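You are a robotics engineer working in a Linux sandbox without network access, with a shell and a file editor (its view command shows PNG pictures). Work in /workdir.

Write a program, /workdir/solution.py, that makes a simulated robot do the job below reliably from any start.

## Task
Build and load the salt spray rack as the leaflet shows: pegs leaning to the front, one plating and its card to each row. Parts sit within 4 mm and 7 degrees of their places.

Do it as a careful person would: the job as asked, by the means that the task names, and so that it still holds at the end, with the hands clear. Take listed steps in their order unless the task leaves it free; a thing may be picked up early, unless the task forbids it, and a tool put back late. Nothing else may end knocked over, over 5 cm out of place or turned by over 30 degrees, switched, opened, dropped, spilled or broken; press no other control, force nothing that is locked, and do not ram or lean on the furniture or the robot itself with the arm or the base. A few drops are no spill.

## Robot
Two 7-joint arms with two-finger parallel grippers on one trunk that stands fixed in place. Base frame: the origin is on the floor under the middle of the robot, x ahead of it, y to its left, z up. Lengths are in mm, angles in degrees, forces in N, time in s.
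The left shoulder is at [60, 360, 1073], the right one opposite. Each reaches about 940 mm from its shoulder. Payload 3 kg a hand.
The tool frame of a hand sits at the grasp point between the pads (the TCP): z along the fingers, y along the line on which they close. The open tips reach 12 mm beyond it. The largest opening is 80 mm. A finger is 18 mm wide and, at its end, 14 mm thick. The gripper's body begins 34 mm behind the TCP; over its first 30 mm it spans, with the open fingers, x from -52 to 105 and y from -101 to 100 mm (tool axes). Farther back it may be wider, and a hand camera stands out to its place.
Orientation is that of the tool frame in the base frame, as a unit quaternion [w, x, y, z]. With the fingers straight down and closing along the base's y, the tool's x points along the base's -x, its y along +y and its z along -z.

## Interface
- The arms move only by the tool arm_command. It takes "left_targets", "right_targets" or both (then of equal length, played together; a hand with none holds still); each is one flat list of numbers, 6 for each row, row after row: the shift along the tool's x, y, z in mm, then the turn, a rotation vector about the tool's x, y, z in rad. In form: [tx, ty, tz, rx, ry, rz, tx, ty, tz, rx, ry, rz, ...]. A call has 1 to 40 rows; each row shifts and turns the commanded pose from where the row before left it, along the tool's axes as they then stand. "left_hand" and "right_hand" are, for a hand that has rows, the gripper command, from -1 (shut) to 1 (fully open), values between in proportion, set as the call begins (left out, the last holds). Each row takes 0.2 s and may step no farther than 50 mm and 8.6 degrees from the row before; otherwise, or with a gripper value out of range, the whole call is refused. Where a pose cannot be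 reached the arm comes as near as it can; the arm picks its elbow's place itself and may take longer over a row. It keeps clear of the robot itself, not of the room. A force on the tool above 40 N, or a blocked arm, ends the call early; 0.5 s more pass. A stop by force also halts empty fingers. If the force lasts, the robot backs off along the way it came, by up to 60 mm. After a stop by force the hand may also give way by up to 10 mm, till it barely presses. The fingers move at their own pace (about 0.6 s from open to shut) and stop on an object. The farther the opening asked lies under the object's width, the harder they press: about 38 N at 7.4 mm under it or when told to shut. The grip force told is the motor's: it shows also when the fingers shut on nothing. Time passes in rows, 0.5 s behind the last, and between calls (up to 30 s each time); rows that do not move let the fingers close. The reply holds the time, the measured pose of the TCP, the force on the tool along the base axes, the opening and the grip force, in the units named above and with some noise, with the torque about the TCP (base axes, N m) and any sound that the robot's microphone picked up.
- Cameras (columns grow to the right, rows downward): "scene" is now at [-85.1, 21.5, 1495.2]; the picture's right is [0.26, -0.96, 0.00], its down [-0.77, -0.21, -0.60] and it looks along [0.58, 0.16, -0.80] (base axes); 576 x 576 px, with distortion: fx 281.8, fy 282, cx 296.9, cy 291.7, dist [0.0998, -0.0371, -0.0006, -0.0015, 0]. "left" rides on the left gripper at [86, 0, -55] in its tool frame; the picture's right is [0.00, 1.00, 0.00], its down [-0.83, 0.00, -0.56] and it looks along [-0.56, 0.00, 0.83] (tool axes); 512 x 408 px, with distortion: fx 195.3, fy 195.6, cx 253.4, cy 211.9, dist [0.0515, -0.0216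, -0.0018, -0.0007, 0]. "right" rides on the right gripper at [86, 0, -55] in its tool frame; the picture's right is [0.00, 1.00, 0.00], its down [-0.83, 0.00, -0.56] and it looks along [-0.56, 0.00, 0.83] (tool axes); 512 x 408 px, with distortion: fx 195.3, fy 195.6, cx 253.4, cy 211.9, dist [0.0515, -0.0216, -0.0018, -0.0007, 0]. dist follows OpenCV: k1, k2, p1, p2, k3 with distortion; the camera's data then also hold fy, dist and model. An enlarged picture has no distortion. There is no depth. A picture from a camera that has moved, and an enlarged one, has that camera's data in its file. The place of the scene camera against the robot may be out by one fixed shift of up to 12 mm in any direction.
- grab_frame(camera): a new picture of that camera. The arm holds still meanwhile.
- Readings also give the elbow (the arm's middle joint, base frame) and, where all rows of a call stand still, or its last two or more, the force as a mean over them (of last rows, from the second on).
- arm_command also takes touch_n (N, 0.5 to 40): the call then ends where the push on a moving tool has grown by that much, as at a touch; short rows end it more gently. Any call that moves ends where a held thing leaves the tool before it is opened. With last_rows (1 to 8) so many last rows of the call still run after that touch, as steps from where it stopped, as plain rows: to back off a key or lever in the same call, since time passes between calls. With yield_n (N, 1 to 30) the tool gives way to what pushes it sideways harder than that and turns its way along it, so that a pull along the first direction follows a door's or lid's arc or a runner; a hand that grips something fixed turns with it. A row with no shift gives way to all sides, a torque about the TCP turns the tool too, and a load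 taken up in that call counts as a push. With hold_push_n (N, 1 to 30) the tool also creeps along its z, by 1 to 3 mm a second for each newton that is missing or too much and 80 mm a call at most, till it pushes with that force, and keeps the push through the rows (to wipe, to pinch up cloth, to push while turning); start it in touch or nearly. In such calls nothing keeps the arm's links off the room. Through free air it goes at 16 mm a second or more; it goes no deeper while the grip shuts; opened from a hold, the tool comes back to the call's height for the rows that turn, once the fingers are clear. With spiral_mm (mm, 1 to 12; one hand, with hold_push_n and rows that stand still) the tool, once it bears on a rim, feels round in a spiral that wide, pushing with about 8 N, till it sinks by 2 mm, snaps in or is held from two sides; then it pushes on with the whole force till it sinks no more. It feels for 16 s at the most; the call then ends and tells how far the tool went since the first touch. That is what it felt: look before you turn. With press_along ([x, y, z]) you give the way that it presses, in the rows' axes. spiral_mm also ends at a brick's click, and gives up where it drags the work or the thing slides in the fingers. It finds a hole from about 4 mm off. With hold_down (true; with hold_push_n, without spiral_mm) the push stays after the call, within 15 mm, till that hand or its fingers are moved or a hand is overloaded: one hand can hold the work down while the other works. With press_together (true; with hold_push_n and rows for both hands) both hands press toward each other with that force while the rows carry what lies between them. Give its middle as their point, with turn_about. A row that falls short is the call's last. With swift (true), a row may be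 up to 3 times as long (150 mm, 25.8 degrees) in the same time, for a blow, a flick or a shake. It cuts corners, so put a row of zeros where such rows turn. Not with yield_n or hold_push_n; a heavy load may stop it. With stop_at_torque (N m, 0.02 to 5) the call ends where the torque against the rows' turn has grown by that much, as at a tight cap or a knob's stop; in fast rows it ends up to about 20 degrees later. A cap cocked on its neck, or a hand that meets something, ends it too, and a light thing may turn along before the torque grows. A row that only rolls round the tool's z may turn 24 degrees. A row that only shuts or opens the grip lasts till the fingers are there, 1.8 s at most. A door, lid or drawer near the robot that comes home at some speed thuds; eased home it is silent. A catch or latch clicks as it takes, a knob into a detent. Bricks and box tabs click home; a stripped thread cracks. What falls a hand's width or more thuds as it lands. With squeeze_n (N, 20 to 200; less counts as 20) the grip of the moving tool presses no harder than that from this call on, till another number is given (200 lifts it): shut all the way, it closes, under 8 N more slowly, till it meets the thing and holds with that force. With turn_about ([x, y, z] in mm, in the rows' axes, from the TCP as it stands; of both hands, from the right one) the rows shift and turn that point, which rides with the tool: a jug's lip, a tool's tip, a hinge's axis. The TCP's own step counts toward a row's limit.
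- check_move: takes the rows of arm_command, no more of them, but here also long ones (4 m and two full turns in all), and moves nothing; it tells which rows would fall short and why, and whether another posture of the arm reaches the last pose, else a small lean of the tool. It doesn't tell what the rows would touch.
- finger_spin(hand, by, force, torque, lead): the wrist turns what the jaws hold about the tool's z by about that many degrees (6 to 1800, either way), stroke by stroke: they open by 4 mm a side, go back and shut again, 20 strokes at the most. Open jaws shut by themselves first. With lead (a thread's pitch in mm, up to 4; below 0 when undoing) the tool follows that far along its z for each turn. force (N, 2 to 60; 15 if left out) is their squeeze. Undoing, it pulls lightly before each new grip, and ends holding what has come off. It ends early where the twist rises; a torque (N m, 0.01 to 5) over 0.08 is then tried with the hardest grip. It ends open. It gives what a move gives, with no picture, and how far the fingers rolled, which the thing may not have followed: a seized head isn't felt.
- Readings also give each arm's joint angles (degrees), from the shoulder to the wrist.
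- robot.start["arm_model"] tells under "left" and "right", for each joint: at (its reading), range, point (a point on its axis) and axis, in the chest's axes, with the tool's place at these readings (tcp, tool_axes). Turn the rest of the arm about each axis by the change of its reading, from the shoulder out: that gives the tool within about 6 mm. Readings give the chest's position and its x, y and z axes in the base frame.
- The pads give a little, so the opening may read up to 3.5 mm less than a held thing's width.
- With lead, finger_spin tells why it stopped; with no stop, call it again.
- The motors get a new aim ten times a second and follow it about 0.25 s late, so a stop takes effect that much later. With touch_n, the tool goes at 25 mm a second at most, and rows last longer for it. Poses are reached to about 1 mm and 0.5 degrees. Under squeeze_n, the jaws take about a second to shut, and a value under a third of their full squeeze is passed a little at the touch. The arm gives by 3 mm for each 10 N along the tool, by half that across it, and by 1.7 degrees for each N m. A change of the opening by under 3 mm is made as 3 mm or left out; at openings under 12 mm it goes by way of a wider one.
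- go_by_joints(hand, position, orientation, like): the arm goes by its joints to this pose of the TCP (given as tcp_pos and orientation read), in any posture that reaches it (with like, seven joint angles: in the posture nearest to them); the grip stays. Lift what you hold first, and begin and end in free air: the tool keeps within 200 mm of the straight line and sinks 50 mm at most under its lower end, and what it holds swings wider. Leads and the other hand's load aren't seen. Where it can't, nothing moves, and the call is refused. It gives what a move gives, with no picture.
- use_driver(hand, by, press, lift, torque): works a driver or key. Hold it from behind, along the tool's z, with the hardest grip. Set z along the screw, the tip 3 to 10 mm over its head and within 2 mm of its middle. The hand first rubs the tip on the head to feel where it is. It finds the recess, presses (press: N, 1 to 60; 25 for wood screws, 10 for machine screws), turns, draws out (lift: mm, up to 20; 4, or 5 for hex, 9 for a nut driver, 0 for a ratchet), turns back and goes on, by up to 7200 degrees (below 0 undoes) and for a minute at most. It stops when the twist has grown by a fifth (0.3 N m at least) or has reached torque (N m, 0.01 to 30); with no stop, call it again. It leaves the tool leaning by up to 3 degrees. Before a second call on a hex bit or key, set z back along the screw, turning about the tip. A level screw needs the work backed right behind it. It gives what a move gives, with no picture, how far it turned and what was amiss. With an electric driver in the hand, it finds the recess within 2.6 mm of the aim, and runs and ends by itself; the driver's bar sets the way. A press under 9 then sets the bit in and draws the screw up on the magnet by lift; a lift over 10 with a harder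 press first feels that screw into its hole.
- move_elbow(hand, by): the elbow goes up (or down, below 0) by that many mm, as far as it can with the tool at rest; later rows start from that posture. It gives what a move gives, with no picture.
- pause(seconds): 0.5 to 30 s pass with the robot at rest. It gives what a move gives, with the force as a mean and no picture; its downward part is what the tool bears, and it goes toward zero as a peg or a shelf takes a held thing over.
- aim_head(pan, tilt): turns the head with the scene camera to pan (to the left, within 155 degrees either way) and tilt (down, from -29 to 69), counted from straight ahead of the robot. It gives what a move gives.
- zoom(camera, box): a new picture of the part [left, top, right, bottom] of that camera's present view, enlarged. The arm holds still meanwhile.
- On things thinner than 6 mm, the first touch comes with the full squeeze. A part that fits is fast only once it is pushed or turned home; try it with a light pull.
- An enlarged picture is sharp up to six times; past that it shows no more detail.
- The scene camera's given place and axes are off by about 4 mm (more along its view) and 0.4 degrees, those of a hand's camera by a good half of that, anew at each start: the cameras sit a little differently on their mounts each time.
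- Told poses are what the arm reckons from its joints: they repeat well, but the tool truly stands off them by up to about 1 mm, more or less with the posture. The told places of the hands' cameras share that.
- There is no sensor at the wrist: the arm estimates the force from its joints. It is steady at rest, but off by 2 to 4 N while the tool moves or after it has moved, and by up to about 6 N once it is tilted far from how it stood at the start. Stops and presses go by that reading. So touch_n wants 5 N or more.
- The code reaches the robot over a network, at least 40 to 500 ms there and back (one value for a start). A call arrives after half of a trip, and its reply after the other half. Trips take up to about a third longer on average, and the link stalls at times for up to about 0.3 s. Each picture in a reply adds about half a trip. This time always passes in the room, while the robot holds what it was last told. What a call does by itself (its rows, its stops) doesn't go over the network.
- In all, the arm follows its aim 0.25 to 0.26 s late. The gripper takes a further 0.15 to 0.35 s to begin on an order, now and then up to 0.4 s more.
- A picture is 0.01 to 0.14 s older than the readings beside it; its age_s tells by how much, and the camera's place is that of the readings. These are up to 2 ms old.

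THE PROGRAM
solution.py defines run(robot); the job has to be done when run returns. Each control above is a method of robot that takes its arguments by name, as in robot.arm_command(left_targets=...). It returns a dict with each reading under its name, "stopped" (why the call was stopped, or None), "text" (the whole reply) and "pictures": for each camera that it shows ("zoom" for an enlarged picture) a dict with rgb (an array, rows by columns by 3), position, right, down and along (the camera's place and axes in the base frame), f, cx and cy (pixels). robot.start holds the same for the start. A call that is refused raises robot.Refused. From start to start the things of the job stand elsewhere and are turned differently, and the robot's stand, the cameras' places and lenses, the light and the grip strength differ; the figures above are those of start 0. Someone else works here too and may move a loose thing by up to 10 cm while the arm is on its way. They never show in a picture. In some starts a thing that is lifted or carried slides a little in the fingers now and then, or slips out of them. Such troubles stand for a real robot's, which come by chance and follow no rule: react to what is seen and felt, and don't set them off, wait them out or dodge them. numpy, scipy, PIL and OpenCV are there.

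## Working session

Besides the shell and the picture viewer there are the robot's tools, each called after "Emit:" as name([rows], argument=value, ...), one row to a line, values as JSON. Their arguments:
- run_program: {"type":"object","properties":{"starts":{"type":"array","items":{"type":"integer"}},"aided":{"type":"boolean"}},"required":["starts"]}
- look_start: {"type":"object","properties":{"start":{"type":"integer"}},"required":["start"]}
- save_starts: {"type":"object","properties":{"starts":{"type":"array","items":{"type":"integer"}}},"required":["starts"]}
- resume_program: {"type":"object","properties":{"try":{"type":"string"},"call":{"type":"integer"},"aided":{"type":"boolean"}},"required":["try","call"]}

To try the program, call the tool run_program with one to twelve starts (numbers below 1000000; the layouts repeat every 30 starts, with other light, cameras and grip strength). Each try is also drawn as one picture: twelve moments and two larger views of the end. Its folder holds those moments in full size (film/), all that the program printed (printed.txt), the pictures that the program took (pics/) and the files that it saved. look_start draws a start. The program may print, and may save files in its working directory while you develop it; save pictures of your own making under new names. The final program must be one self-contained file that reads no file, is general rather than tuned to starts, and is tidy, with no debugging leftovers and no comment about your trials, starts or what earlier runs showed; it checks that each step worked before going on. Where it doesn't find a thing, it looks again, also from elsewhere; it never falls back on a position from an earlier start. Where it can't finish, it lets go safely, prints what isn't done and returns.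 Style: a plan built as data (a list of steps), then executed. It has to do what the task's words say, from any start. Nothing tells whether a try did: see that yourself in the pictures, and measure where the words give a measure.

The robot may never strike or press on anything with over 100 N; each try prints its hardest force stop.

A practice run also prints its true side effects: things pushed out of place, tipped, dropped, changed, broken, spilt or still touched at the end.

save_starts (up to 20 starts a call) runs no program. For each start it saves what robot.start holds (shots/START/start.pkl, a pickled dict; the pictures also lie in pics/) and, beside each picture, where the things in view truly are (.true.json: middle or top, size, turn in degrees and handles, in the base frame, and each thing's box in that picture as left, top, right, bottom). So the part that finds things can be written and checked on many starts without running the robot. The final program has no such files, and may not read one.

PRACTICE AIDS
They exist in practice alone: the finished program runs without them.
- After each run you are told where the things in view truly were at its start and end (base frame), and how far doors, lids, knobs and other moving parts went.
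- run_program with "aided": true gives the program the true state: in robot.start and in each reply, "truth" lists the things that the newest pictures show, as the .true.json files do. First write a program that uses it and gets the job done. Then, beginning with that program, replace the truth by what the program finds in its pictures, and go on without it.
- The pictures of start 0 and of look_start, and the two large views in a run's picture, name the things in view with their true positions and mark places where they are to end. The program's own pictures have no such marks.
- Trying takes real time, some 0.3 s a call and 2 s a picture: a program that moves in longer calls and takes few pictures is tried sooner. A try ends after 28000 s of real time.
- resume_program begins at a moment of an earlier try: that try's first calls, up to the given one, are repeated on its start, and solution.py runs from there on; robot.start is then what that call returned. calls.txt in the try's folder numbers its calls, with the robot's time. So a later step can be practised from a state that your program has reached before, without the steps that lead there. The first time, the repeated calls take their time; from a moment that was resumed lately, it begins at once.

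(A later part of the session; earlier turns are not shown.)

Emit:
run_program(starts=[140,141,142,143,144,145,146,147,148,149,150,151])

```text
start 140: the program ran to its end; ended at 1409 s after 881 calls; force stops 0; side effects: none; picture: runs/049_start140/film.png
truly, at the start (base frame, mm): grey rack base middle [537.0, 131.0, 761.0], turned -96.0 degrees; stepped rack end middle [386.0, 178.0, 790.0], turned 1.0 degrees; stepped rack end middle [410.0, 10.0, 790.0], turned 0.0 degrees; peg bar middle [518.0, 314.0, 768.0], turned 5.0 degrees; silver test nut middle [485.0, -127.0, 768.0], turned -88.0 degrees; silver test nut middle [435.0, -128.0, 768.0], turned -88.0 degrees; silver test nut middle [437.0, -224.0, 768.0], turned -88.0 degrees; silver test nut middle [535.0, -125.0, 768.0], turned -88.0 degrees; blue lot card middle [669.0, -291.0, 775.0], turned -96.0 degrees; peg bar middle [531.0, 373.0, 768.0], turned 3.0 degrees; gold test nut middle [537.0, -221.0, 768.0], turned -88.0 degrees; gold test nut middle [487.0, -223.0, 768.0], turned -88.0 degrees; gold test nut middle [586.0, -172.0, 768.0], turned -88.0 degrees; gold test nut middle [536.0, -173.0, 768.0], turned -88.0 degrees; red lot card middle [679.0, -191.0, 775.0], turned -96.0 degrees; peg bar middle [493.0, 448.0, 768.0], turned -179.0 degrees
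truly, at the end (base frame, mm): grey rack base middle [537.0, 131.0, 761.0], turned -96.0 degrees; stepped rack end middle [549.0, 235.0, 800.0], turned -96.0 degrees; stepped rack end middle [527.0, 26.0, 800.0], turned -96.0 degrees; peg bar middle [588.0, 126.0, 846.0], turned -96.0 degrees; silver test nut middle [492.0, 212.0, 818.0], turned -96.0 degrees; silver test nut middle [480.0, 99.0, 818.0], turned 143.0 degrees; silver test nut middle [484.0, 137.0, 818.0], turned -96.0 degrees; silver test nut middle [488.0, 174.0, 818.0], turned -96.0 degrees; blue lot card middle [480.0, 60.0, 829.0], turned 84.0 degrees; peg bar middle [488.0, 136.0, 806.0], turned -96.0 degrees; gold test nut middle [530.0, 94.0, 839.0], turned -96.0 degrees; gold test nut middle [538.0, 170.0, 838.0], turned -96.0 degrees; gold test nut middle [534.0, 132.0, 839.0], turned -96.0 degrees; gold test nut middle [541.0, 207.0, 838.0], turned -96.0 degrees; red lot card middle [531.0, 54.0, 849.0], turned -96.0 degrees; peg bar middle [538.0, 131.0, 826.0], turned -96.0 degrees
and 0.3 degrees from its place
silver nut 2: the part slipped out of the fingers
silver nut 2: 0.8 mm and 0.4 degrees from its place
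silver nut 3: 0.5 mm and 0.5 degrees from its place
silver nut 4: 0.3 mm and 0.3 degrees from its place
green card: the part does not go home
green card: the part does not go home
green card: 1.8 mm and 1.9 degrees from its place
red card: 1.6 mm and 1.5 degrees from its place
blue card: the part does not go home
blue card: the part does not go home
blue card: the part does not go home
blue card: the part does not show where it was seen
blue card: the part slipped out of the fingers
blue card: the fingers did not close on the part
blue card: the fingers did not close on the part
blue card: the part slipped out of the fingers
blue card: the fingers did not close on the part
black nut 1: 0.6 mm and 0.5 degrees from its place
black nut 2: 0.5 mm and 0.3 degrees from its place
black nut 3: 0.6 mm and 0.7 degrees from its place
black nut 4: 0.8 mm and 3.2 degrees from its place
green card: 0.5 mm and 0.9 degrees from its place
silver nut 1: 0.5 mm and 0.1 degrees from its place
silver nut 2: 0.7 mm and 0.4 degrees from its place
silver nut 3: 0.4 mm and 0.3 degrees from its place
silver nut 4: 0.6 mm and 0.4 degrees from its place
gold nut 1: 0.4 mm and 0.3 degrees from its place
gold nut 2: 0.5 mm and 0.4 degrees from its place
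gold nut 3: 0.6 mm and 0.2 degrees from its place
gold nut 4: 1.1 mm and 0.1 degrees from its place
red card: 0.8 mm and 0.5 degrees from its place
blue card: no such part is in sight
blue card: the part does not show where it was seen
blue card: the fingers did not close on the part
blue card: 0.4 mm and 0.3 degrees from its place
black nut 1: 0.6 mm and 0.5 degrees from its place
black nut 2: 0.6 mm and 0.5 degrees from its place
black nut 3: 0.7 mm and 0.8 degrees from its place
black nut 4: 0.6 mm and 3.1 degrees from its place
green card: 0.5 mm and 0.7 degrees from its place
silver nut 1: 0.5 mm and 0.1 degrees from its place
silver nut 2: 0.9 mm and 0.8 degrees from its place
silver nut 3: 0.4 mm and 0.9 degrees from its place
silver nut 4: 0.6 mm and 0.3 degrees from its place
blue card: 0.4 mm and 0.4 degrees from its place
gold nut 1: 0.3 mm and 0.4 degrees from its place
gold nut 2: 0.4 mm and 0.6 degrees from its place
gold nut 3: 0.8 mm and 0.3 degrees from its place
gold nut 4: 1.0 mm and 0.3 degrees from its place
red card: 0.7 mm and 0.6 degrees from its place
The rack is built and loaded.

start 141: the program ran to its end; ended at 702 s after 550 calls; force stops 0; side effects: none; picture: runs/049_start141/film.png
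truly, at the start (base frame, mm): grey rack base middle [541.0, 255.0, 761.0], turned -85.0 degrees; stepped rack end middle [393.0, 328.0, 790.0], turned 4.0 degrees; stepped rack end middle [381.0, 149.0, 790.0], turned -2.0 degrees; peg bar middle [512.0, 448.0, 768.0], turned 8.0 degrees; silver test nut middle [462.0, 13.0, 768.0], turned -91.0 degrees; silver test nut middle [412.0, 13.0, 768.0], turned -91.0 degrees; silver test nut middle [410.0, -83.0, 768.0], turned -91.0 degrees; silver test nut middle [512.0, 12.0, 768.0], turned -91.0 degrees; blue lot card middle [690.0, -133.0, 775.0], turned -111.0 degrees; peg bar middle [566.0, 532.0, 768.0], turned -6.0 degrees; gold test nut middle [510.0, -84.0, 768.0], turned -91.0 degrees; gold test nut middle [460.0, -83.0, 768.0], turned -91.0 degrees; gold test nut middle [561.0, -37.0, 768.0], turned -91.0 degrees; gold test nut middle [511.0, -36.0, 768.0], turned -91.0 degrees; red lot card middle [725.0, -39.0, 775.0], turned -111.0 degrees; peg bar middle [537.0, 601.0, 768.0], turned 176.0 degrees
truly, at the end (base frame, mm): grey rack base middle [541.0, 255.0, 761.0], turned -85.0 degrees; stepped rack end middle [533.0, 361.0, 800.0], turned -85.0 degrees; stepped rack end middle [550.0, 151.0, 800.0], turned -85.0 degrees; peg bar middle [591.0, 261.0, 846.0], turned -85.0 degrees; silver test nut middle [481.0, 328.0, 819.0], turned -85.0 degrees; silver test nut middle [487.0, 252.0, 818.0], turned -86.0 degrees; silver test nut middle [490.0, 214.0, 818.0], turned -85.0 degrees; silver test nut middle [484.0, 290.0, 818.0], turned -86.0 degrees; blue lot card middle [498.0, 175.0, 829.0], turned -85.0 degrees; peg bar middle [492.0, 252.0, 806.0], turned -85.0 degrees; gold test nut middle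 [540.0, 219.0, 839.0], turned -85.0 degrees; gold test nut middle [537.0, 257.0, 839.0], turned -86.0 degrees; gold test nut middle [534.0, 295.0, 839.0], turned -86.0 degrees; gold test nut middle [531.0, 333.0, 839.0], turned -85.0 degrees; red lot card middle [547.0, 179.0, 849.0], turned -86.0 degrees; peg bar middle [542.0, 257.0, 826.0], turned -86.0 degrees
right end: 0.5 mm and 0.2 degrees from its place
left end: 0.5 mm and 0.2 degrees from its place
front bar: 0.8 mm and 0.3 degrees from its place
middle bar: 0.3 mm and 0.0 degrees from its place
back bar: 0.5 mm and 0.1 degrees from its place
black nut 1: 1.7 mm and 0.7 degrees from its place
black nut 2: 1.7 mm and 0.7 degrees from its place
black nut 3: 1.1 mm and 0.5 degrees from its place
black nut 4: 1.4 mm and 0.4 degrees from its place
gold nut 1: 1.8 mm and 0.3 degrees from its place
gold nut 2: 1.4 mm and 0.2 degrees from its place
gold nut 3: 1.5 mm and 0.4 degrees from its place
gold nut 4: 1.3 mm and 0.7 degrees from its place
silver nut 1: 1.1 mm and 0.4 degrees from its place
silver nut 2: the part does not show where it was seen
silver nut 2: 1.0 mm and 0.5 degrees from its place
silver nut 3: the part does not show where it was seen
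silver nut 3: 1.0 mm and 0.4 degrees from its place
silver nut 4: the part does not show where it was seen
silver nut 4: 0.2 mm and 0.7 degrees from its place
green card: 1.6 mm and 0.3 degrees from its place
red card: the part does not show where it was seen
red card: 1.1 mm and 0.3 degrees from its place
blue card: 0.8 mm and 0.0 degrees from its place
black nut 1: 0.9 mm and 1.1 degrees from its place
black nut 2: 0.8 mm and 0.4 degrees from its place
black nut 3: 0.7 mm and 0.5 degrees from its place
black nut 4: 1.1 mm and 0.3 degrees from its place
green card: 0.8 mm and 0.7 degrees from its place
silver nut 1: 0.9 mm and 0.3 degrees from its place
silver nut 2: 0.6 mm and 0.8 degrees from its place
silver nut 3: 0.3 mm and 0.2 degrees from its place
silver nut 4: 0.7 mm and 0.4 degrees from its place
blue card: 0.2 mm and 0.3 degrees from its place
gold nut 1: 0.3 mm and 0.3 degrees from its place
gold nut 2: 0.4 mm and 0.6 degrees from its place
gold nut 3: 0.7 mm and 0.4 degrees from its place
gold nut 4: 0.7 mm and 0.5 degrees from its place
red card: 0.6 mm and 0.6 degrees from its place
The rack is built and loaded.

start 142: the program ran to its end; ended at 614 s after 449 calls; force stops 0; side effects: none; picture: runs/049_start142/film.png
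truly, at the start (base frame, mm): grey rack base middle [446.0, 137.0, 761.0], turned -94.0 degrees; stepped rack end middle [310.0, 242.0, 790.0], turned 8.0 degrees; stepped rack end middle [313.0, 58.0, 790.0], turned -3.0 degrees; peg bar middle [448.0, 375.0, 768.0], turned -1.0 degrees; silver test nut middle [381.0, -87.0, 768.0], turned -91.0 degrees; silver test nut middle [331.0, -86.0, 768.0], turned -91.0 degrees; silver test nut middle [328.0, -182.0, 768.0], turned -91.0 degrees; silver test nut middle [431.0, -89.0, 768.0], turned -91.0 degrees; blue lot card middle [640.0, -230.0, 775.0], turned -69.0 degrees; peg bar middle [456.0, 438.0, 768.0], turned 3.0 degrees; gold test nut middle [428.0, -185.0, 768.0], turned -91.0 degrees; gold test nut middle [378.0, -183.0, 768.0], turned -91.0 degrees; gold test nut middle [480.0, -138.0, 768.0], turned -91.0 degrees; gold test nut middle [430.0, -137.0, 768.0], turned -91.0 degrees; red lot card middle [605.0, -137.0, 775.0], turned -69.0 degrees; peg bar middle [543.0, 514.0, 768.0], turned 5.0 degrees
truly, at the end (base frame, mm): grey rack base middle [446.0, 137.0, 761.0], turned -94.0 degrees; stepped rack end middle [454.0, 242.0, 800.0], turned -94.0 degrees; stepped rack end middle [438.0, 32.0, 800.0], turned -94.0 degrees; peg bar middle [396.0, 142.0, 806.0], turned -94.0 degrees; silver test nut middle [398.0, 218.0, 818.0], turned -94.0 degrees; silver test nut middle [392.0, 143.0, 819.0], turned -95.0 degrees; silver test nut middle [389.0, 105.0, 819.0], turned -95.0 degrees; silver test nut middle [395.0, 181.0, 819.0], turned -95.0 degrees; blue lot card middle [390.0, 64.0, 829.0], turned -94.0 degrees; peg bar middle [446.0, 138.0, 826.0], turned -94.0 degrees; gold test nut middle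 [439.0, 101.0, 839.0], turned -94.0 degrees; gold test nut middle [442.0, 139.0, 839.0], turned -95.0 degrees; gold test nut middle [445.0, 177.0, 839.0], turned -94.0 degrees; gold test nut middle [448.0, 215.0, 838.0], turned -94.0 degrees; red lot card middle [441.0, 61.0, 849.0], turned -95.0 degrees; peg bar middle [496.0, 134.0, 846.0], turned -94.0 degrees
right end: 0.4 mm and 0.2 degrees from its place
left end: 0.4 mm and 0.0 degrees from its place
front bar: 1.0 mm and 0.2 degrees from its place
middle bar: 1.1 mm and 0.2 degrees from its place
back bar: 1.0 mm and 0.2 degrees from its place
black nut 1: 1.4 mm and 0.2 degrees from its place
black nut 2: 1.2 mm and 0.4 degrees from its place
black nut 3: 1.2 mm and 0.5 degrees from its place
black nut 4: 1.2 mm and 0.3 degrees from its place
gold nut 1: 1.1 mm and 0.3 degrees from its place
gold nut 2: 1.1 mm and 0.5 degrees from its place
gold nut 3: 0.8 mm and 0.4 degrees from its place
gold nut 4: 0.5 mm and 0.5 degrees from its place
silver nut 1: 0.6 mm and 0.5 degrees from its place
silver nut 2: 0.9 mm and 0.7 degrees from its place
silver nut 3: 0.8 mm and 0.7 degrees from its place
silver nut 4: 0.4 mm and 0.5 degrees from its place
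green card: 0.6 mm and 0.6 degrees from its place
red card: 0.8 mm and 0.6 degrees from its place
blue card: 1.2 mm and 0.8 degrees from its place
black nut 1: 1.1 mm and 0.9 degrees from its place
black nut 2: 1.0 mm and 0.6 degrees from its place
black nut 3: 0.7 mm and 0.3 degrees from its place
black nut 4: 0.9 mm and 0.3 degrees from its place
green card: 0.9 mm and 0.6 degrees from its place
silver nut 1: 0.7 mm and 0.8 degrees from its place
silver nut 2: 0.7 mm and 0.8 degrees from its place
silver nut 3: 0.7 mm and 1.1 degrees from its place
silver nut 4: 0.7 mm and 1.2 degrees from its place
blue card: 1.3 mm and 0.8 degrees from its place
gold nut 1: 0.5 mm and 0.3 degrees from its place
gold nut 2: 0.6 mm and 0.3 degrees from its place
gold nut 3: 0.9 mm and 0.4 degrees from its place
gold nut 4: 1.0 mm and 0.2 degrees from its place
red card: 0.2 mm and 0.7 degrees from its place
The rack is built and loaded.

start 143: the program ran to its end; ended at 24 s after 19 calls; force stops 0; side effects: none; picture: runs/049_start143/film.png
truly, at the start (base frame, mm): grey rack base middle [458.0, 82.0, 761.0], turned -88.0 degrees; stepped rack end middle [319.0, 187.0, 790.0], turned -15.0 degrees; stepped rack end middle [307.0, 15.0, 790.0], turned -5.0 degrees; peg bar middle [419.0, 290.0, 768.0], turned 0.0 degrees; silver test nut middle [371.0, -147.0, 768.0], turned -90.0 degrees; silver test nut middle [321.0, -147.0, 768.0], turned -90.0 degrees; silver test nut middle [320.0, -243.0, 768.0], turned -90.0 degrees; silver test nut middle [421.0, -147.0, 768.0], turned -90.0 degrees; blue lot card middle [602.0, -286.0, 775.0], turned -102.0 degrees; peg bar middle [417.0, 366.0, 768.0], turned 2.0 degrees; gold test nut middle [420.0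, -243.0, 768.0], turned -90.0 degrees; gold test nut middle [370.0, -243.0, 768.0], turned -90.0 degrees; gold test nut middle [470.0, -196.0, 768.0], turned -90.0 degrees; gold test nut middle [420.0, -195.0, 768.0], turned -90.0 degrees; red lot card middle [622.0, -188.0, 775.0], turned -102.0 degrees; peg bar middle [449.0, 439.0, 768.0], turned 175.0 degrees
truly, at the end (base frame, mm): grey rack base middle [458.0, 82.0, 761.0], turned -88.0 degrees; stepped rack end middle [319.0, 187.0, 790.0], turned -15.0 degrees; stepped rack end middle [307.0, 15.0, 790.0], turned -5.0 degrees; peg bar middle [419.0, 290.0, 768.0], turned 0.0 degrees; silver test nut middle [371.0, -147.0, 768.0], turned -90.0 degrees; silver test nut middle [321.0, -147.0, 768.0], turned -90.0 degrees; silver test nut middle [320.0, -243.0, 768.0], turned -90.0 degrees; silver test nut middle [421.0, -147.0, 768.0], turned -90.0 degrees; blue lot card middle [602.0, -286.0, 775.0], turned -102.0 degrees; peg bar middle [417.0, 366.0, 768.0], turned 2.0 degrees; gold test nut middle [420.0, -243.0, 768.0], turned -90.0 degrees; gold test nut middle [370.0, -243.0, 768.0], turned -90.0 degrees; gold test nut middle [470.0, -196.0, 768.0], turned -90.0 degrees; gold test nut middle [420.0, -195.0, 768.0], turned -90.0 degrees; red lot card middle [622.0, -188.0, 775.0], turned -102.0 degrees; peg bar middle [449.0, 439.0, 768.0], turned 175.0 degrees
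looking over the bench: the base is not in sight
looking over the bench: the base is not in sight
looking over the bench: the base is not in sight
looking over the bench: the base is not in sight
Not done: right end, left end, front bar, middle bar, back bar, black nut 1, black nut 2, black nut 3, black nut 4, gold nut 1, gold nut 2, gold nut 3, gold nut 4, silver nut 1, silver nut 2, silver nut 3, silver nut 4, green card, red card, blue card

start 144: the program ran to its end; ended at 621 s after 503 calls; force stops 0; side effects: none; picture: runs/049_start144/film.png
truly, at the start (base frame, mm): grey rack base middle [530.0, 157.0, 761.0], turned -89.0 degrees; stepped rack end middle [380.0, 227.0, 790.0], turned 0.0 degrees; stepped rack end middle [410.0, 60.0, 790.0], turned 0.0 degrees; peg bar middle [516.0, 356.0, 768.0], turned 7.0 degrees; silver test nut middle [485.0, -82.0, 768.0], turned -92.0 degrees; silver test nut middle [435.0, -81.0, 768.0], turned -92.0 degrees; silver test nut middle [432.0, -177.0, 768.0], turned -92.0 degrees; silver test nut middle [535.0, -83.0, 768.0], turned -92.0 degrees; blue lot card middle [732.0, -227.0, 775.0], turned -68.0 degrees; peg bar middle [513.0, 430.0, 768.0], turned 3.0 degrees; gold test nut middle [532.0, -179.0, 768.0], turned -92.0 degrees; gold test nut middle [482.0, -178.0, 768.0], turned -92.0 degrees; gold test nut middle [583.0, -133.0, 768.0], turned -92.0 degrees; gold test nut middle [533.0, -131.0, 768.0], turned -92.0 degrees; red lot card middle [695.0, -134.0, 775.0], turned -68.0 degrees; peg bar middle [533.0, 491.0, 768.0], turned 7.0 degrees
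truly, at the end (base frame, mm): grey rack base middle [530.0, 157.0, 761.0], turned -89.0 degrees; stepped rack end middle [528.0, 263.0, 800.0], turned -89.0 degrees; stepped rack end middle [531.0, 52.0, 800.0], turned -89.0 degrees; peg bar middle [579.0, 159.0, 846.0], turned -89.0 degrees; silver test nut middle [476.0, 155.0, 819.0], turned -89.0 degrees; silver test nut middle [474.0, 232.0, 818.0], turned -89.0 degrees; silver test nut middle [476.0, 117.0, 819.0], turned -89.0 degrees; silver test nut middle [475.0, 193.0, 818.0], turned -89.0 degrees; blue lot card middle [481.0, 79.0, 829.0], turned -89.0 degrees; peg bar middle [480.0, 156.0, 806.0], turned -89.0 degrees; gold test nut middle [525.0, 121.0, 839.0], turned -89.0 degrees; gold test nut middle [525.0, 159.0, 838.0], turned -89.0 degrees; gold test nut middle [524.0, 197.0, 838.0], turned -90.0 degrees; gold test nut middle [524.0, 235.0, 838.0], turned -89.0 degrees; red lot card middle [530.0, 81.0, 849.0], turned -89.0 degrees; peg bar middle [529.0, 158.0, 826.0], turned -89.0 degrees
right end: 0.6 mm and 0.1 degrees from its place
left end: 0.9 mm and 0.3 degrees from its place
front bar: 1.1 mm and 0.2 degrees from its place
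middle bar: 1.2 mm and 0.1 degrees from its place
back bar: 1.4 mm and 0.2 degrees from its place
black nut 1: 1.9 mm and 0.5 degrees from its place
black nut 2: 1.2 mm and 0.2 degrees from its place
black nut 3: 1.4 mm and 0.3 degrees from its place
black nut 4: 1.4 mm and 0.4 degrees from its place
gold nut 1: 1.5 mm and 0.5 degrees from its place
gold nut 2: 1.3 mm and 0.7 degrees from its place
gold nut 3: 1.2 mm and 0.6 degrees from its place
gold nut 4: 0.7 mm and 0.6 degrees from its place
silver nut 1: 0.9 mm and 0.3 degrees from its place
silver nut 2: the part does not show where it was seen
silver nut 2: 0.4 mm and 1.0 degrees from its place
silver nut 3: the part does not show where it was seen
silver nut 3: 0.4 mm and 0.6 degrees from its place
silver nut 4: 0.4 mm and 0.6 degrees from its place
green card: 1.3 mm and 0.3 degrees from its place
red card: 1.9 mm and 0.9 degrees from its place
blue card: 0.5 mm and 0.4 degrees from its place
black nut 1: 0.6 mm and 0.8 degrees from its place
black nut 2: 0.7 mm and 0.7 degrees from its place
black nut 3: 0.9 mm and 0.6 degrees from its place
black nut 4: 0.8 mm and 1.0 degrees from its place
green card: 0.8 mm and 0.8 degrees from its place
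silver nut 1: 0.9 mm and 0.6 degrees from its place
silver nut 2: 0.8 mm and 0.8 degrees from its place
silver nut 3: 0.9 mm and 0.6 degrees from its place
silver nut 4: 0.7 mm and 0.6 degrees from its place
blue card: 0.4 mm and 0.5 degrees from its place
gold nut 1: 0.3 mm and 0.2 degrees from its place
gold nut 2: 0.4 mm and 0.7 degrees from its place
gold nut 3: 0.5 mm and 0.3 degrees from its place
gold nut 4: 0.6 mm and 0.8 degrees from its place
red card: 0.3 mm and 0.6 degrees from its place
The rack is built and loaded.

start 145: the program ran to its end; ended at 642 s after 523 calls; force stops 0; side effects: none; picture: runs/049_start145/film.png
truly, at the start (base frame, mm): grey rack base middle [443.0, 131.0, 761.0], turned -83.0 degrees; stepped rack end middle [303.0, 257.0, 790.0], turned 3.0 degrees; stepped rack end middle [294.0, 76.0, 790.0], turned -8.0 degrees; peg bar middle [397.0, 365.0, 768.0], turned 1.0 degrees; silver test nut middle [384.0, -90.0, 768.0], turned -94.0 degrees; silver test nut middle [335.0, -86.0, 768.0], turned -94.0 degrees; silver test nut middle [327.0, -182.0, 768.0], turned -94.0 degrees; silver test nut middle [434.0, -93.0, 768.0], turned -94.0 degrees; blue lot card middle [575.0, -199.0, 775.0], turned -122.0 degrees; peg bar middle [392.0, 416.0, 768.0], turned 0.0 degrees; gold test nut middle [427.0, -189.0, 768.0], turned -94.0 degrees; gold test nut middle [377.0, -185.0, 768.0], turned -94.0 degrees; gold test nut middle [481.0, -145.0, 768.0], turned -94.0 degrees; gold test nut middle [431.0, -141.0, 768.0], turned -94.0 degrees; red lot card middle [628.0, -114.0, 775.0], turned -122.0 degrees; peg bar middle [386.0, 488.0, 768.0], turned -10.0 degrees
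truly, at the end (base frame, mm): grey rack base middle [443.0, 131.0, 761.0], turned -83.0 degrees; stepped rack end middle [431.0, 235.0, 800.0], turned -84.0 degrees; stepped rack end middle [454.0, 26.0, 800.0], turned -84.0 degrees; peg bar middle [443.0, 132.0, 826.0], turned -84.0 degrees; silver test nut middle [380.0, 202.0, 818.0], turned -83.0 degrees; silver test nut middle [384.0, 164.0, 819.0], turned -143.0 degrees; silver test nut middle [393.0, 89.0, 819.0], turned -84.0 degrees; silver test nut middle [389.0, 126.0, 819.0], turned -84.0 degrees; blue lot card middle [401.0, 49.0, 829.0], turned -83.0 degrees; peg bar middle [493.0, 137.0, 846.0], turned -84.0 degrees; gold test nut middle [438.0, 132.0, 839.0], turned -83.0 degrees; gold test nut middle [443.0, 94.0, 839.0], turned -84.0 degrees; gold test nut middle [434.0, 170.0, 839.0], turned -84.0 degrees; gold test nut middle [430.0, 207.0, 839.0], turned -84.0 degrees; red lot card middle [451.0, 54.0, 849.0], turned -84.0 degrees; peg bar middle [393.0, 126.0, 806.0], turned -84.0 degrees
right end: 0.3 mm and 0.1 degrees from its place
left end: 0.5 mm and 0.1 degrees from its place
front bar: the part does not show where it was seen
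front bar: 1.0 mm and 0.3 degrees from its place
middle bar: 0.3 mm and 0.1 degrees from its place
back bar: 1.0 mm and 0.2 degrees from its place
black nut 1: 1.7 mm and 0.2 degrees from its place
black nut 2: 1.4 mm and 0.6 degrees from its place
black nut 3: 1.5 mm and 0.6 degrees from its place
black nut 4: 1.6 mm and 0.5 degrees from its place
gold nut 1: 1.2 mm and 0.9 degrees from its place
gold nut 2: 1.3 mm and 0.6 degrees from its place
gold nut 3: 1.4 mm and 0.9 degrees from its place
gold nut 4: 0.9 mm and 1.0 degrees from its place
silver nut 1: 0.6 mm and 1.3 degrees from its place
silver nut 2: 0.8 mm and 0.5 degrees from its place
silver nut 3: 0.6 mm and 0.9 degrees from its place
silver nut 4: 0.2 mm and 0.5 degrees from its place
green card: 0.6 mm and 0.5 degrees from its place
red card: 1.7 mm and 0.6 degrees from its place
blue card: 0.8 mm and 0.4 degrees from its place
black nut 1: 0.9 mm and 0.4 degrees from its place
black nut 2: 0.7 mm and 0.6 degrees from its place
black nut 3: 0.9 mm and 0.1 degrees from its place
black nut 4: 1.1 mm and 0.9 degrees from its place
green card: 0.2 mm and 0.8 degrees from its place
silver nut 1: 0.5 mm and 0.9 degrees from its place
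silver nut 2: 0.2 mm and 0.3 degrees from its place
silver nut 3: 0.6 mm and 0.4 degrees from its place
silver nut 4: 0.7 mm and 0.5 degrees from its place
blue card: 0.5 mm and 0.7 degrees from its place
gold nut 1: 0.3 mm and 0.9 degrees from its place
gold nut 2: 0.3 mm and 0.7 degrees from its place
gold nut 3: 1.0 mm and 0.5 degrees from its place
gold nut 4: 0.7 mm and 0.7 degrees from its place
red card: 0.9 mm and 1.3 degrees from its place
The rack is built and loaded.

start 146: the program ran to its end; ended at 779 s after 617 calls; force stops 0; side effects: none; picture: runs/049_start146/film.png
truly, at the start (base frame, mm): grey rack base middle [556.0, 158.0, 761.0], turned -92.0 degrees; stepped rack end middle [412.0, 236.0, 790.0], turned -12.0 degrees; stepped rack end middle [396.0, 28.0, 790.0], turned -2.0 degrees; peg bar middle [506.0, 351.0, 768.0], turned 1.0 degrees; silver test nut middle [468.0, -128.0, 768.0], turned -89.0 degrees; silver test nut middle [418.0, -129.0, 768.0], turned -89.0 degrees; silver test nut middle [420.0, -225.0, 768.0], turned -89.0 degrees; silver test nut middle [518.0, -127.0, 768.0], turned -89.0 degrees; blue lot card middle [746.0, -224.0, 775.0], turned -88.0 degrees; peg bar middle [573.0, 425.0, 768.0], turned 177.0 degrees; gold test nut middle [520.0, -223.0, 768.0], turned -89.0 degrees; gold test nut middle [470.0, -224.0, 768.0], turned -89.0 degrees; gold test nut middle [569.0, -174.0, 768.0], turned -89.0 degrees; gold test nut middle [519.0, -175.0, 768.0], turned -89.0 degrees; red lot card middle [742.0, -124.0, 775.0], turned -88.0 degrees; peg bar middle [559.0, 480.0, 768.0], turned 2.0 degrees
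truly, at the end (base frame, mm): grey rack base middle [556.0, 158.0, 761.0], turned -92.0 degrees; stepped rack end middle [559.0, 263.0, 800.0], turned -92.0 degrees; stepped rack end middle [553.0, 53.0, 800.0], turned -92.0 degrees; peg bar middle [556.0, 157.0, 826.0], turned -92.0 degrees; silver test nut middle [504.0, 235.0, 818.0], turned -92.0 degrees; silver test nut middle [502.0, 198.0, 818.0], turned -92.0 degrees; silver test nut middle [500.0, 121.0, 818.0], turned -92.0 degrees; silver test nut middle [501.0, 159.0, 818.0], turned -33.0 degrees; blue lot card middle [503.0, 82.0, 829.0], turned -91.0 degrees; peg bar middle [606.0, 155.0, 846.0], turned -92.0 degrees; gold test nut middle [551.0, 118.0, 839.0], turned 147.0 degrees; gold test nut middle [552.0, 156.0, 839.0], turned -92.0 degrees; gold test nut middle [553.0, 194.0, 839.0], turned -92.0 degrees; gold test nut middle [554.0, 232.0, 838.0], turned -92.0 degrees; red lot card middle [553.0, 79.0, 849.0], turned -92.0 degrees; peg bar middle [506.0, 159.0, 806.0], turned -92.0 degrees
right end: 0.2 mm and 0.2 degrees from its place
left end: 0.2 mm and 0.2 degrees from its place
front bar: 0.8 mm and 0.2 degrees from its place
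middle bar: 0.7 mm and 0.1 degrees from its place
back bar: 0.5 mm and 0.1 degrees from its place
black nut 1: 1.8 mm and 0.3 degrees from its place
black nut 2: the part slipped out of the fingers
black nut 2: 2.1 mm and 0.4 degrees from its place
black nut 3: 2.0 mm and 0.2 degrees from its place
black nut 4: 2.1 mm and 0.5 degrees from its place
gold nut 1: 1.6 mm and 0.4 degrees from its place
gold nut 2: 1.7 mm and 1.9 degrees from its place
gold nut 3: the part slipped out of the fingers
gold nut 3: 2.1 mm and 1.2 degrees from its place
gold nut 4: 2.0 mm and 1.0 degrees from its place
silver nut 1: 0.9 mm and 0.6 degrees from its place
silver nut 2: the part slipped out of the fingers
silver nut 2: 1.2 mm and 0.9 degrees from its place
silver nut 3: 1.1 mm and 0.6 degrees from its place
silver nut 4: 1.3 mm and 0.5 degrees from its place
green card: 0.6 mm and 0.4 degrees from its place
red card: 0.6 mm and 0.6 degrees from its place
blue card: 0.8 mm and 0.6 degrees from its place
black nut 1: 0.9 mm and 0.5 degrees from its place
black nut 2: 1.0 mm and 0.7 degrees from its place
black nut 3: 0.9 mm and 1.0 degrees from its place
black nut 4: 0.8 mm and 0.8 degrees from its place
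green card: 0.4 mm and 0.5 degrees from its place
silver nut 1: 0.4 mm and 0.4 degrees from its place
silver nut 2: 0.8 mm and 1.1 degrees from its place
silver nut 3: 0.4 mm and 0.4 degrees from its place
silver nut 4: 0.4 mm and 0.5 degrees from its place
blue card: 0.3 mm and 0.8 degrees from its place
gold nut 1: 0.8 mm and 0.3 degrees from its place
gold nut 2: 0.8 mm and 0.3 degrees from its place
gold nut 3: 0.8 mm and 0.1 degrees from its place
gold nut 4: 0.9 mm and 0.1 degrees from its place
red card: 0.4 mm and 0.7 degrees from its place
The rack is built and loaded.

start 147: the program ran to its end; ended at 695 s after 511 calls; force stops 0; side effects: none; picture: runs/049_start147/film.png
truly, at the start (base frame, mm): grey rack base middle [594.0, 248.0, 761.0], turned -82.0 degrees; stepped rack end middle [439.0, 328.0, 790.0], turned 4.0 degrees; stepped rack end middle [434.0, 154.0, 790.0], turned 4.0 degrees; peg bar middle [567.0, 455.0, 768.0], turned 3.0 degrees; silver test nut middle [541.0, -11.0, 768.0], turned -89.0 degrees; silver test nut middle [491.0, -12.0, 768.0], turned -89.0 degrees; silver test nut middle [492.0, -108.0, 768.0], turned -89.0 degrees; silver test nut middle [591.0, -10.0, 768.0], turned -89.0 degrees; blue lot card middle [766.0, -148.0, 775.0], turned -91.0 degrees; peg bar middle [575.0, 518.0, 768.0], turned 0.0 degrees; gold test nut middle [592.0, -106.0, 768.0], turned -89.0 degrees; gold test nut middle [542.0, -107.0, 768.0], turned -89.0 degrees; gold test nut middle [641.0, -58.0, 768.0], turned -89.0 degrees; gold test nut middle [591.0, -58.0, 768.0], turned -89.0 degrees; red lot card middle [768.0, -48.0, 775.0], turned -91.0 degrees; peg bar middle [632.0, 594.0, 768.0], turned -13.0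 degrees
truly, at the end (base frame, mm): grey rack base middle [594.0, 248.0, 761.0], turned -82.0 degrees; stepped rack end middle [608.0, 144.0, 800.0], turned -82.0 degrees; stepped rack end middle [578.0, 352.0, 800.0], turned -82.0 degrees; peg bar middle [643.0, 256.0, 846.0], turned -82.0 degrees; silver test nut middle [540.0, 242.0, 819.0], turned -82.0 degrees; silver test nut middle [534.0, 280.0, 819.0], turned -82.0 degrees; silver test nut middle [545.0, 205.0, 819.0], turned -82.0 degrees; silver test nut middle [529.0, 317.0, 818.0], turned -82.0 degrees; blue lot card middle [555.0, 165.0, 829.0], turned -81.0 degrees; peg bar middle [544.0, 242.0, 806.0], turned -82.0 degrees; gold test nut middle [589.0, 249.0, 839.0], turned -82.0 degrees; gold test nut middle [594.0, 211.0, 839.0], turned -82.0 degrees; gold test nut middle [578.0, 324.0, 838.0], turned -82.0 degrees; gold test nut middle [583.0, 286.0, 838.0], turned -82.0 degrees; red lot card middle [604.0, 172.0, 849.0], turned -82.0 degrees; peg bar middle [593.0, 249.0, 826.0], turned -82.0 degrees
right end: 0.6 mm and 0.3 degrees from its place
left end: 0.8 mm and 0.2 degrees from its place
front bar: 0.9 mm and 0.3 degrees from its place
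middle bar: the part slipped out of the fingers
middle bar: 0.7 mm and 0.2 degrees from its place
back bar: 0.6 mm and 0.2 degrees from its place
black nut 1: 0.9 mm and 0.5 degrees from its place
black nut 2: 0.9 mm and 0.6 degrees from its place
black nut 3: 0.9 mm and 0.5 degrees from its place
black nut 4: 0.6 mm and 0.3 degrees from its place
gold nut 1: the part slipped out of the fingers
gold nut 1: 0.7 mm and 0.2 degrees from its place
gold nut 2: 0.8 mm and 0.5 degrees from its place
gold nut 3: 0.7 mm and 0.5 degrees from its place
gold nut 4: 1.1 mm and 0.7 degrees from its place
silver nut 1: 0.9 mm and 0.2 degrees from its place
silver nut 2: 0.7 mm and 0.6 degrees from its place
silver nut 3: 0.7 mm and 0.4 degrees from its place
silver nut 4: 0.4 mm and 0.6 degrees from its place
green card: 1.9 mm and 0.8 degrees from its place
red card: 0.8 mm and 0.3 degrees from its place
blue card: 2.0 mm and 1.4 degrees from its place
black nut 1: 0.4 mm and 0.7 degrees from its place
black nut 2: 0.3 mm and 0.9 degrees from its place
black nut 3: 0.3 mm and 0.6 degrees from its place
black nut 4: 0.7 mm and 0.7 degrees from its place
green card: 0.6 mm and 1.3 degrees from its place
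silver nut 1: 0.5 mm and 0.3 degrees from its place
silver nut 2: 0.1 mm and 0.3 degrees from its place
silver nut 3: 0.3 mm and 0.3 degrees from its place
silver nut 4: 0.9 mm and 0.4 degrees from its place
blue card: 0.8 mm and 1.1 degrees from its place
gold nut 1: 0.2 mm and 0.5 degrees from its place
gold nut 2: 0.3 mm and 0.5 degrees from its place
gold nut 3: 0.2 mm and 0.5 degrees from its place
gold nut 4: 0.6 mm and 0.5 degrees from its place
red card: 0.2 mm and 0.7 degrees from its place
The rack is built and loaded.

start 148: the program ran to its end; ended at 765 s after 486 calls; force stops 0; side effects: none; picture: runs/049_start148/film.png
truly, at the start (base frame, mm): grey rack base middle [437.0, 145.0, 761.0], turned -93.0 degrees; stepped rack end middle [283.0, 252.0, 790.0], turned -1.0 degrees; stepped rack end middle [289.0, 65.0, 790.0], turned 6.0 degrees; peg bar middle [429.0, 335.0, 768.0], turned -11.0 degrees; silver test nut middle [362.0, -117.0, 768.0], turned -88.0 degrees; silver test nut middle [312.0, -119.0, 768.0], turned -88.0 degrees; silver test nut middle [316.0, -215.0, 768.0], turned -88.0 degrees; silver test nut middle [412.0, -114.0, 768.0], turned -88.0 degrees; blue lot card middle [652.0, -238.0, 775.0], turned -81.0 degrees; peg bar middle [488.0, 427.0, 768.0], turned -3.0 degrees; gold test nut middle [416.0, -210.0, 768.0], turned -88.0 degrees; gold test nut middle [366.0, -213.0, 768.0], turned -88.0 degrees; gold test nut middle [464.0, -160.0, 768.0], turned -88.0 degrees; gold test nut middle [414.0, -162.0, 768.0], turned -88.0 degrees; red lot card middle [636.0, -140.0, 775.0], turned -81.0 degrees; peg bar middle [447.0, 493.0, 768.0], turned -3.0 degrees
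truly, at the end (base frame, mm): grey rack base middle [437.0, 145.0, 761.0], turned -93.0 degrees; stepped rack end middle [443.0, 250.0, 800.0], turned -93.0 degrees; stepped rack end middle [432.0, 40.0, 800.0], turned -93.0 degrees; peg bar middle [487.0, 143.0, 846.0], turned -93.0 degrees; silver test nut middle [385.0, 186.0, 818.0], turned -93.0 degrees; silver test nut middle [383.0, 148.0, 818.0], turned -93.0 degrees; silver test nut middle [381.0, 109.0, 818.0], turned -93.0 degrees; silver test nut middle [387.0, 223.0, 818.0], turned -34.0 degrees; blue lot card middle [383.0, 70.0, 829.0], turned -93.0 degrees; peg bar middle [387.0, 147.0, 806.0], turned -93.0 degrees; gold test nut middle [433.0, 147.0, 839.0], turned -93.0 degrees; gold test nut middle [432.0, 109.0, 839.0], turned -93.0 degrees; gold test nut middle [437.0, 222.0, 838.0], turned -93.0 degrees; gold test nut middle [435.0, 185.0, 839.0], turned -93.0 degrees; red lot card middle [433.0, 69.0, 849.0], turned -93.0 degrees; peg bar middle [437.0, 146.0, 826.0], turned -93.0 degrees
looking over the bench: the base is not in sight
looking over the bench: the base is not in sight
right end: 0.4 mm and 0.1 degrees from its place
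left end: 0.7 mm and 0.1 degrees from its place
front bar: 1.0 mm and 0.2 degrees from its place
middle bar: 0.8 mm and 0.2 degrees from its place
back bar: 0.7 mm and 0.1 degrees from its place
black nut 1: 1.2 mm and 0.2 degrees from its place
black nut 2: 0.9 mm and 0.3 degrees from its place
black nut 3: 0.8 mm and 0.2 degrees from its place
black nut 4: 1.0 mm and 0.3 degrees from its place
gold nut 1: 1.0 mm and 0.1 degrees from its place
gold nut 2: 1.0 mm and 0.2 degrees from its place
gold nut 3: 0.7 mm and 0.4 degrees from its place
gold nut 4: 0.4 mm and 0.5 degrees from its place
silver nut 1: 0.3 mm and 0.4 degrees from its place
silver nut 2: 1.1 mm and 0.4 degrees from its place
silver nut 3: 1.4 mm and 0.6 degrees from its place
silver nut 4: 0.7 mm and 0.5 degrees from its place
green card: 1.7 mm and 0.6 degrees from its place
red card: 0.8 mm and 0.4 degrees from its place
blue card: 0.3 mm and 0.2 degrees from its place
black nut 1: 0.4 mm and 0.8 degrees from its place
black nut 2: 0.3 mm and 0.6 degrees from its place
black nut 3: 0.3 mm and 0.8 degrees from its place
black nut 4: 0.7 mm and 0.7 degrees from its place
green card: 0.7 mm and 0.3 degrees from its place
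silver nut 1: 1.6 mm and 0.7 degrees from its place
silver nut 2: 1.5 mm and 0.3 degrees from its place
silver nut 3: 1.6 mm and 0.3 degrees from its place
silver nut 4: 1.8 mm and 0.4 degrees from its place
blue card: 0.2 mm and 0.9 degrees from its place
gold nut 1: 0.6 mm and 0.3 degrees from its place
gold nut 2: 0.3 mm and 0.4 degrees from its place
gold nut 3: 0.2 mm and 0.6 degrees from its place
gold nut 4: 1.1 mm and 0.2 degrees from its place
red card: 0.6 mm and 0.8 degrees from its place
The rack is built and loaded.

start 149: the program ran to its end; ended at 619 s after 495 calls; force stops 0; side effects: none; picture: runs/049_start149/film.png
truly, at the start (base frame, mm): grey rack base middle [533.0, 202.0, 761.0], turned -88.0 degrees; stepped rack end middle [393.0, 288.0, 790.0], turned 7.0 degrees; stepped rack end middle [402.0, 103.0, 790.0], turned -7.0 degrees; peg bar middle [511.0, 409.0, 768.0], turned -7.0 degrees; silver test nut middle [472.0, -34.0, 768.0], turned -92.0 degrees; silver test nut middle [422.0, -32.0, 768.0], turned -92.0 degrees; silver test nut middle [418.0, -128.0, 768.0], turned -92.0 degrees; silver test nut middle [522.0, -36.0, 768.0], turned -92.0 degrees; blue lot card middle [682.0, -195.0, 775.0], turned -81.0 degrees; peg bar middle [577.0, 486.0, 768.0], turned -3.0 degrees; gold test nut middle [518.0, -132.0, 768.0], turned -92.0 degrees; gold test nut middle [468.0, -130.0, 768.0], turned -92.0 degrees; gold test nut middle [570.0, -86.0, 768.0], turned -92.0 degrees; gold test nut middle [520.0, -84.0, 768.0], turned -92.0 degrees; red lot card middle [667.0, -96.0, 775.0], turned -81.0 degrees; peg bar middle [528.0, 558.0, 768.0], turned 175.0 degrees
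truly, at the end (base frame, mm): grey rack base middle [533.0, 202.0, 761.0], turned -88.0 degrees; stepped rack end middle [529.0, 308.0, 800.0], turned -88.0 degrees; stepped rack end middle [537.0, 98.0, 800.0], turned -88.0 degrees; peg bar middle [533.0, 203.0, 826.0], turned -88.0 degrees; silver test nut middle [476.0, 277.0, 818.0], turned -89.0 degrees; silver test nut middle [477.0, 240.0, 818.0], turned -88.0 degrees; silver test nut middle [481.0, 164.0, 819.0], turned -88.0 degrees; silver test nut middle [479.0, 202.0, 818.0], turned -88.0 degrees; blue lot card middle [486.0, 124.0, 829.0], turned -88.0 degrees; peg bar middle [483.0, 202.0, 806.0], turned -88.0 degrees; gold test nut middle [529.0, 203.0, 838.0], turned -88.0 degrees; gold test nut middle [530.0, 166.0, 839.0], turned -87.0 degrees; gold test nut middle [526.0, 279.0, 838.0], turned -88.0 degrees; gold test nut middle [527.0, 242.0, 838.0], turned -88.0 degrees; red lot card middle [536.0, 126.0, 849.0], turned -88.0 degrees; peg bar middle [583.0, 205.0, 846.0], turned -88.0 degrees
right end: 0.3 mm and 0.2 degrees from its place
left end: 0.5 mm and 0.1 degrees from its place
front bar: 0.7 mm and 0.3 degrees from its place
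middle bar: 0.5 mm and 0.1 degrees from its place
back bar: 0.0 mm and 0.1 degrees from its place
black nut 1: the part does not show where it was seen
black nut 1: 1.1 mm and 0.4 degrees from its place
black nut 2: 0.9 mm and 0.7 degrees from its place
black nut 3: 1.3 mm and 0.2 degrees from its place
black nut 4: 1.1 mm and 0.2 degrees from its place
gold nut 1: 1.3 mm and 0.2 degrees from its place
gold nut 2: 0.9 mm and 0.2 degrees from its place
gold nut 3: 0.9 mm and 0.4 degrees from its place
gold nut 4: 0.7 mm and 0.4 degrees from its place
silver nut 1: 0.6 mm and 0.8 degrees from its place
silver nut 2: 0.5 mm and 0.6 degrees from its place
silver nut 3: 0.6 mm and 0.3 degrees from its place
silver nut 4: 0.4 mm and 0.5 degrees from its place
green card: 0.6 mm and 0.8 degrees from its place
red card: 1.1 mm and 0.8 degrees from its place
blue card: 2.0 mm and 1.8 degrees from its place
black nut 1: 0.8 mm and 0.4 degrees from its place
black nut 2: 0.3 mm and 0.4 degrees from its place
black nut 3: 0.5 mm and 0.6 degrees from its place
black nut 4: 0.4 mm and 0.7 degrees from its place
green card: 0.4 mm and 0.5 degrees from its place
silver nut 1: 0.6 mm and 0.9 degrees from its place
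silver nut 2: 0.3 mm and 0.6 degrees from its place
silver nut 3: 0.5 mm and 0.3 degrees from its place
silver nut 4: 0.8 mm and 1.0 degrees from its place
blue card: 0.7 mm and 0.5 degrees from its place
gold nut 1: 1.1 mm and 0.1 degrees from its place
gold nut 2: 0.5 mm and 0.3 degrees from its place
gold nut 3: 0.7 mm and 0.4 degrees from its place
gold nut 4: 1.0 mm and 0.2 degrees from its place
red card: 0.6 mm and 0.4 degrees from its place
The rack is built and loaded.

start 150: the program ran to its end; ended at 739 s after 499 calls; force stops 0; side effects: none; picture: runs/049_start150/film.png
truly, at the start (base frame, mm): grey rack base middle [446.0, 163.0, 761.0], turned -86.0 degrees; stepped rack end middle [306.0, 242.0, 790.0], turned 5.0 degrees; stepped rack end middle [316.0, 68.0, 790.0], turned 6.0 degrees; peg bar middle [406.0, 355.0, 768.0], turned 1.0 degrees; silver test nut middle [382.0, -81.0, 768.0], turned -95.0 degrees; silver test nut middle [332.0, -77.0, 768.0], turned -95.0 degrees; silver test nut middle [324.0, -173.0, 768.0], turned -95.0 degrees; silver test nut middle [431.0, -85.0, 768.0], turned -95.0 degrees; blue lot card middle [599.0, -219.0, 775.0], turned -72.0 degrees; peg bar middle [471.0, 436.0, 768.0], turned 8.0 degrees; gold test nut middle [423.0, -181.0, 768.0], turned -95.0 degrees; gold test nut middle [373.0, -177.0, 768.0], turned -95.0 degrees; gold test nut middle [477.0, -137.0, 768.0], turned -95.0 degrees; gold test nut middle [427.0, -133.0, 768.0], turned -95.0 degrees; red lot card middle [568.0, -124.0, 775.0], turned -72.0 degrees; peg bar middle [372.0, 521.0, 768.0], turned 0.0 degrees
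truly, at the end (base frame, mm): grey rack base middle [446.0, 163.0, 761.0], turned -86.0 degrees; stepped rack end middle [440.0, 267.0, 800.0], turned -86.0 degrees; stepped rack end middle [454.0, 58.0, 800.0], turned -86.0 degrees; peg bar middle [496.0, 167.0, 846.0], turned -86.0 degrees; silver test nut middle [387.0, 234.0, 818.0], turned -87.0 degrees; silver test nut middle [390.0, 196.0, 818.0], turned -86.0 degrees; silver test nut middle [395.0, 120.0, 819.0], turned -86.0 degrees; silver test nut middle [392.0, 158.0, 818.0], turned -145.0 degrees; blue lot card middle [402.0, 82.0, 829.0], turned -86.0 degrees; peg bar middle [397.0, 159.0, 806.0], turned -86.0 degrees; gold test nut middle [442.0, 163.0, 839.0], turned -87.0 degrees; gold test nut middle [445.0, 125.0, 839.0], turned -86.0 degrees; gold test nut middle [440.0, 201.0, 839.0], turned -87.0 degrees; gold test nut middle [437.0, 239.0, 838.0], turned -86.0 degrees; red lot card middle [452.0, 86.0, 849.0], turned -86.0 degrees; peg bar middle [447.0, 163.0, 826.0], turned -86.0 degrees
right end: 0.1 mm and 0.2 degrees from its place
left end: 0.6 mm and 0.1 degrees from its place
front bar: 1.0 mm and 0.2 degrees from its place
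middle bar: 1.3 mm and 0.2 degrees from its place
back bar: 0.6 mm and 0.1 degrees from its place
black nut 1: 1.7 mm and 0.4 degrees from its place
black nut 2: 1.5 mm and 0.4 degrees from its place
black nut 3: 1.4 mm and 0.4 degrees from its place
black nut 4: 1.4 mm and 0.5 degrees from its place
gold nut 1: 1.4 mm and 0.5 degrees from its place
gold nut 2: 1.1 mm and 0.9 degrees from its place
gold nut 3: 1.3 mm and 1.1 degrees from its place
gold nut 4: 1.0 mm and 1.0 degrees from its place
silver nut 1: 0.2 mm and 0.6 degrees from its place
silver nut 2: 0.6 mm and 0.5 degrees from its place
silver nut 3: the part does not show where it was seen
silver nut 3: 1.2 mm and 2.6 degrees from its place
silver nut 4: 0.6 mm and 0.4 degrees from its place
green card: 0.9 mm and 0.9 degrees from its place
red card: 0.6 mm and 0.5 degrees from its place
blue card: 1.6 mm and 1.0 degrees from its place
black nut 1: 0.8 mm and 0.4 degrees from its place
black nut 2: 0.5 mm and 0.6 degrees from its place
black nut 3: 0.8 mm and 0.2 degrees from its place
black nut 4: 1.1 mm and 0.5 degrees from its place
green card: 0.4 mm and 0.9 degrees from its place
silver nut 1: 0.6 mm and 1.2 degrees from its place
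silver nut 2: 0.5 mm and 0.4 degrees from its place
silver nut 3: 0.3 mm and 0.4 degrees from its place
silver nut 4: 0.7 mm and 0.4 degrees from its place
blue card: 0.2 mm and 0.3 degrees from its place
gold nut 1: 0.6 mm and 1.3 degrees from its place
gold nut 2: 0.8 mm and 2.0 degrees from its place
gold nut 3: 0.5 mm and 0.6 degrees from its place
gold nut 4: 0.7 mm and 0.2 degrees from its place
red card: 0.7 mm and 0.5 degrees from its place
The rack is built and loaded.

start 151: the program ran to its end; ended at 603 s after 479 calls; force stops 0; side effects: none; picture: runs/049_start151/film.png
truly, at the start (base frame, mm): grey rack base middle [599.0, 284.0, 761.0], turned -85.0 degrees; stepped rack end middle [465.0, 341.0, 790.0], turned 5.0 degrees; stepped rack end middle [463.0, 166.0, 790.0], turned -4.0 degrees; peg bar middle [559.0, 471.0, 768.0], turned -1.0 degrees; silver test nut middle [536.0, -17.0, 768.0], turned -93.0 degrees; silver test nut middle [486.0, -15.0, 768.0], turned -93.0 degrees; silver test nut middle [481.0, -111.0, 768.0], turned -93.0 degrees; silver test nut middle [586.0, -20.0, 768.0], turned -93.0 degrees; blue lot card middle [759.0, -116.0, 775.0], turned -106.0 degrees; peg bar middle [612.0, 521.0, 768.0], turned 4.0 degrees; gold test nut middle [581.0, -116.0, 768.0], turned -93.0 degrees; gold test nut middle [531.0, -113.0, 768.0], turned -93.0 degrees; gold test nut middle [633.0, -70.0, 768.0], turned -93.0 degrees; gold test nut middle [583.0, -68.0, 768.0], turned -93.0 degrees; red lot card middle [786.0, -20.0, 775.0], turned -106.0 degrees; peg bar middle [553.0, 613.0, 768.0], turned -4.0 degrees
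truly, at the end (base frame, mm): grey rack base middle [599.0, 284.0, 761.0], turned -85.0 degrees; stepped rack end middle [607.0, 180.0, 800.0], turned -86.0 degrees; stepped rack end middle [591.0, 389.0, 800.0], turned -85.0 degrees; peg bar middle [649.0, 289.0, 846.0], turned -86.0 degrees; silver test nut middle [539.0, 357.0, 819.0], turned -86.0 degrees; silver test nut middle [542.0, 320.0, 819.0], turned -85.0 degrees; silver test nut middle [548.0, 244.0, 819.0], turned -86.0 degrees; silver test nut middle [545.0, 282.0, 819.0], turned -86.0 degrees; blue lot card middle [555.0, 204.0, 829.0], turned -85.0 degrees; peg bar middle [599.0, 285.0, 826.0], turned -86.0 degrees; gold test nut middle [598.0, 248.0, 839.0], turned -86.0 degrees; gold test nut middle [594.0, 285.0, 838.0], turned -86.0 degrees; gold test nut middle [591.0, 323.0, 838.0], turned -86.0 degrees; gold test nut middle [589.0, 361.0, 838.0], turned -86.0 degrees; red lot card middle [605.0, 208.0, 849.0], turned -86.0 degrees; peg bar middle [549.0, 281.0, 806.0], turned -86.0 degrees
right end: 0.1 mm and 0.2 degrees from its place
left end: 0.7 mm and 0.2 degrees from its place
front bar: 1.3 mm and 0.3 degrees from its place
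middle bar: 1.4 mm and 0.2 degrees from its place
back bar: 1.1 mm and 0.1 degrees from its place
black nut 1: 1.1 mm and 0.4 degrees from its place
black nut 2: 1.2 mm and 0.6 degrees from its place
black nut 3: 1.2 mm and 0.5 degrees from its place
black nut 4: 1.4 mm and 0.4 degrees from its place
gold nut 1: 1.4 mm and 1.1 degrees from its place
gold nut 2: 1.1 mm and 1.1 degrees from its place
gold nut 3: 1.3 mm and 1.0 degrees from its place
gold nut 4: 0.9 mm and 1.0 degrees from its place
silver nut 1: 0.5 mm and 0.5 degrees from its place
silver nut 2: 0.7 mm and 0.9 degrees from its place
silver nut 3: 0.8 mm and 0.8 degrees from its place
silver nut 4: 0.1 mm and 0.8 degrees from its place
green card: 1.9 mm and 0.7 degrees from its place
red card: 1.2 mm and 0.4 degrees from its place
blue card: 2.2 mm and 1.5 degrees from its place
black nut 1: 0.4 mm and 0.5 degrees from its place
black nut 2: 0.8 mm and 0.4 degrees from its place
black nut 3: 0.8 mm and 0.9 degrees from its place
black nut 4: 1.1 mm and 0.4 degrees from its place
green card: 0.5 mm and 0.3 degrees from its place
silver nut 1: 0.4 mm and 0.9 degrees from its place
silver nut 2: 0.5 mm and 0.8 degrees from its place
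silver nut 3: 0.4 mm and 1.0 degrees from its place
silver nut 4: 0.4 mm and 0.3 degrees from its place
blue card: 0.6 mm and 0.6 degrees from its place
gold nut 1: 0.5 mm and 1.2 degrees from its place
gold nut 2: 0.6 mm and 1.1 degrees from its place
gold nut 3: 0.6 mm and 1.3 degrees from its place
gold nut 4: 0.7 mm and 0.5 degrees from its place
red card: 0.9 mm and 0.5 degrees from its place
The rack is built and loaded.
```

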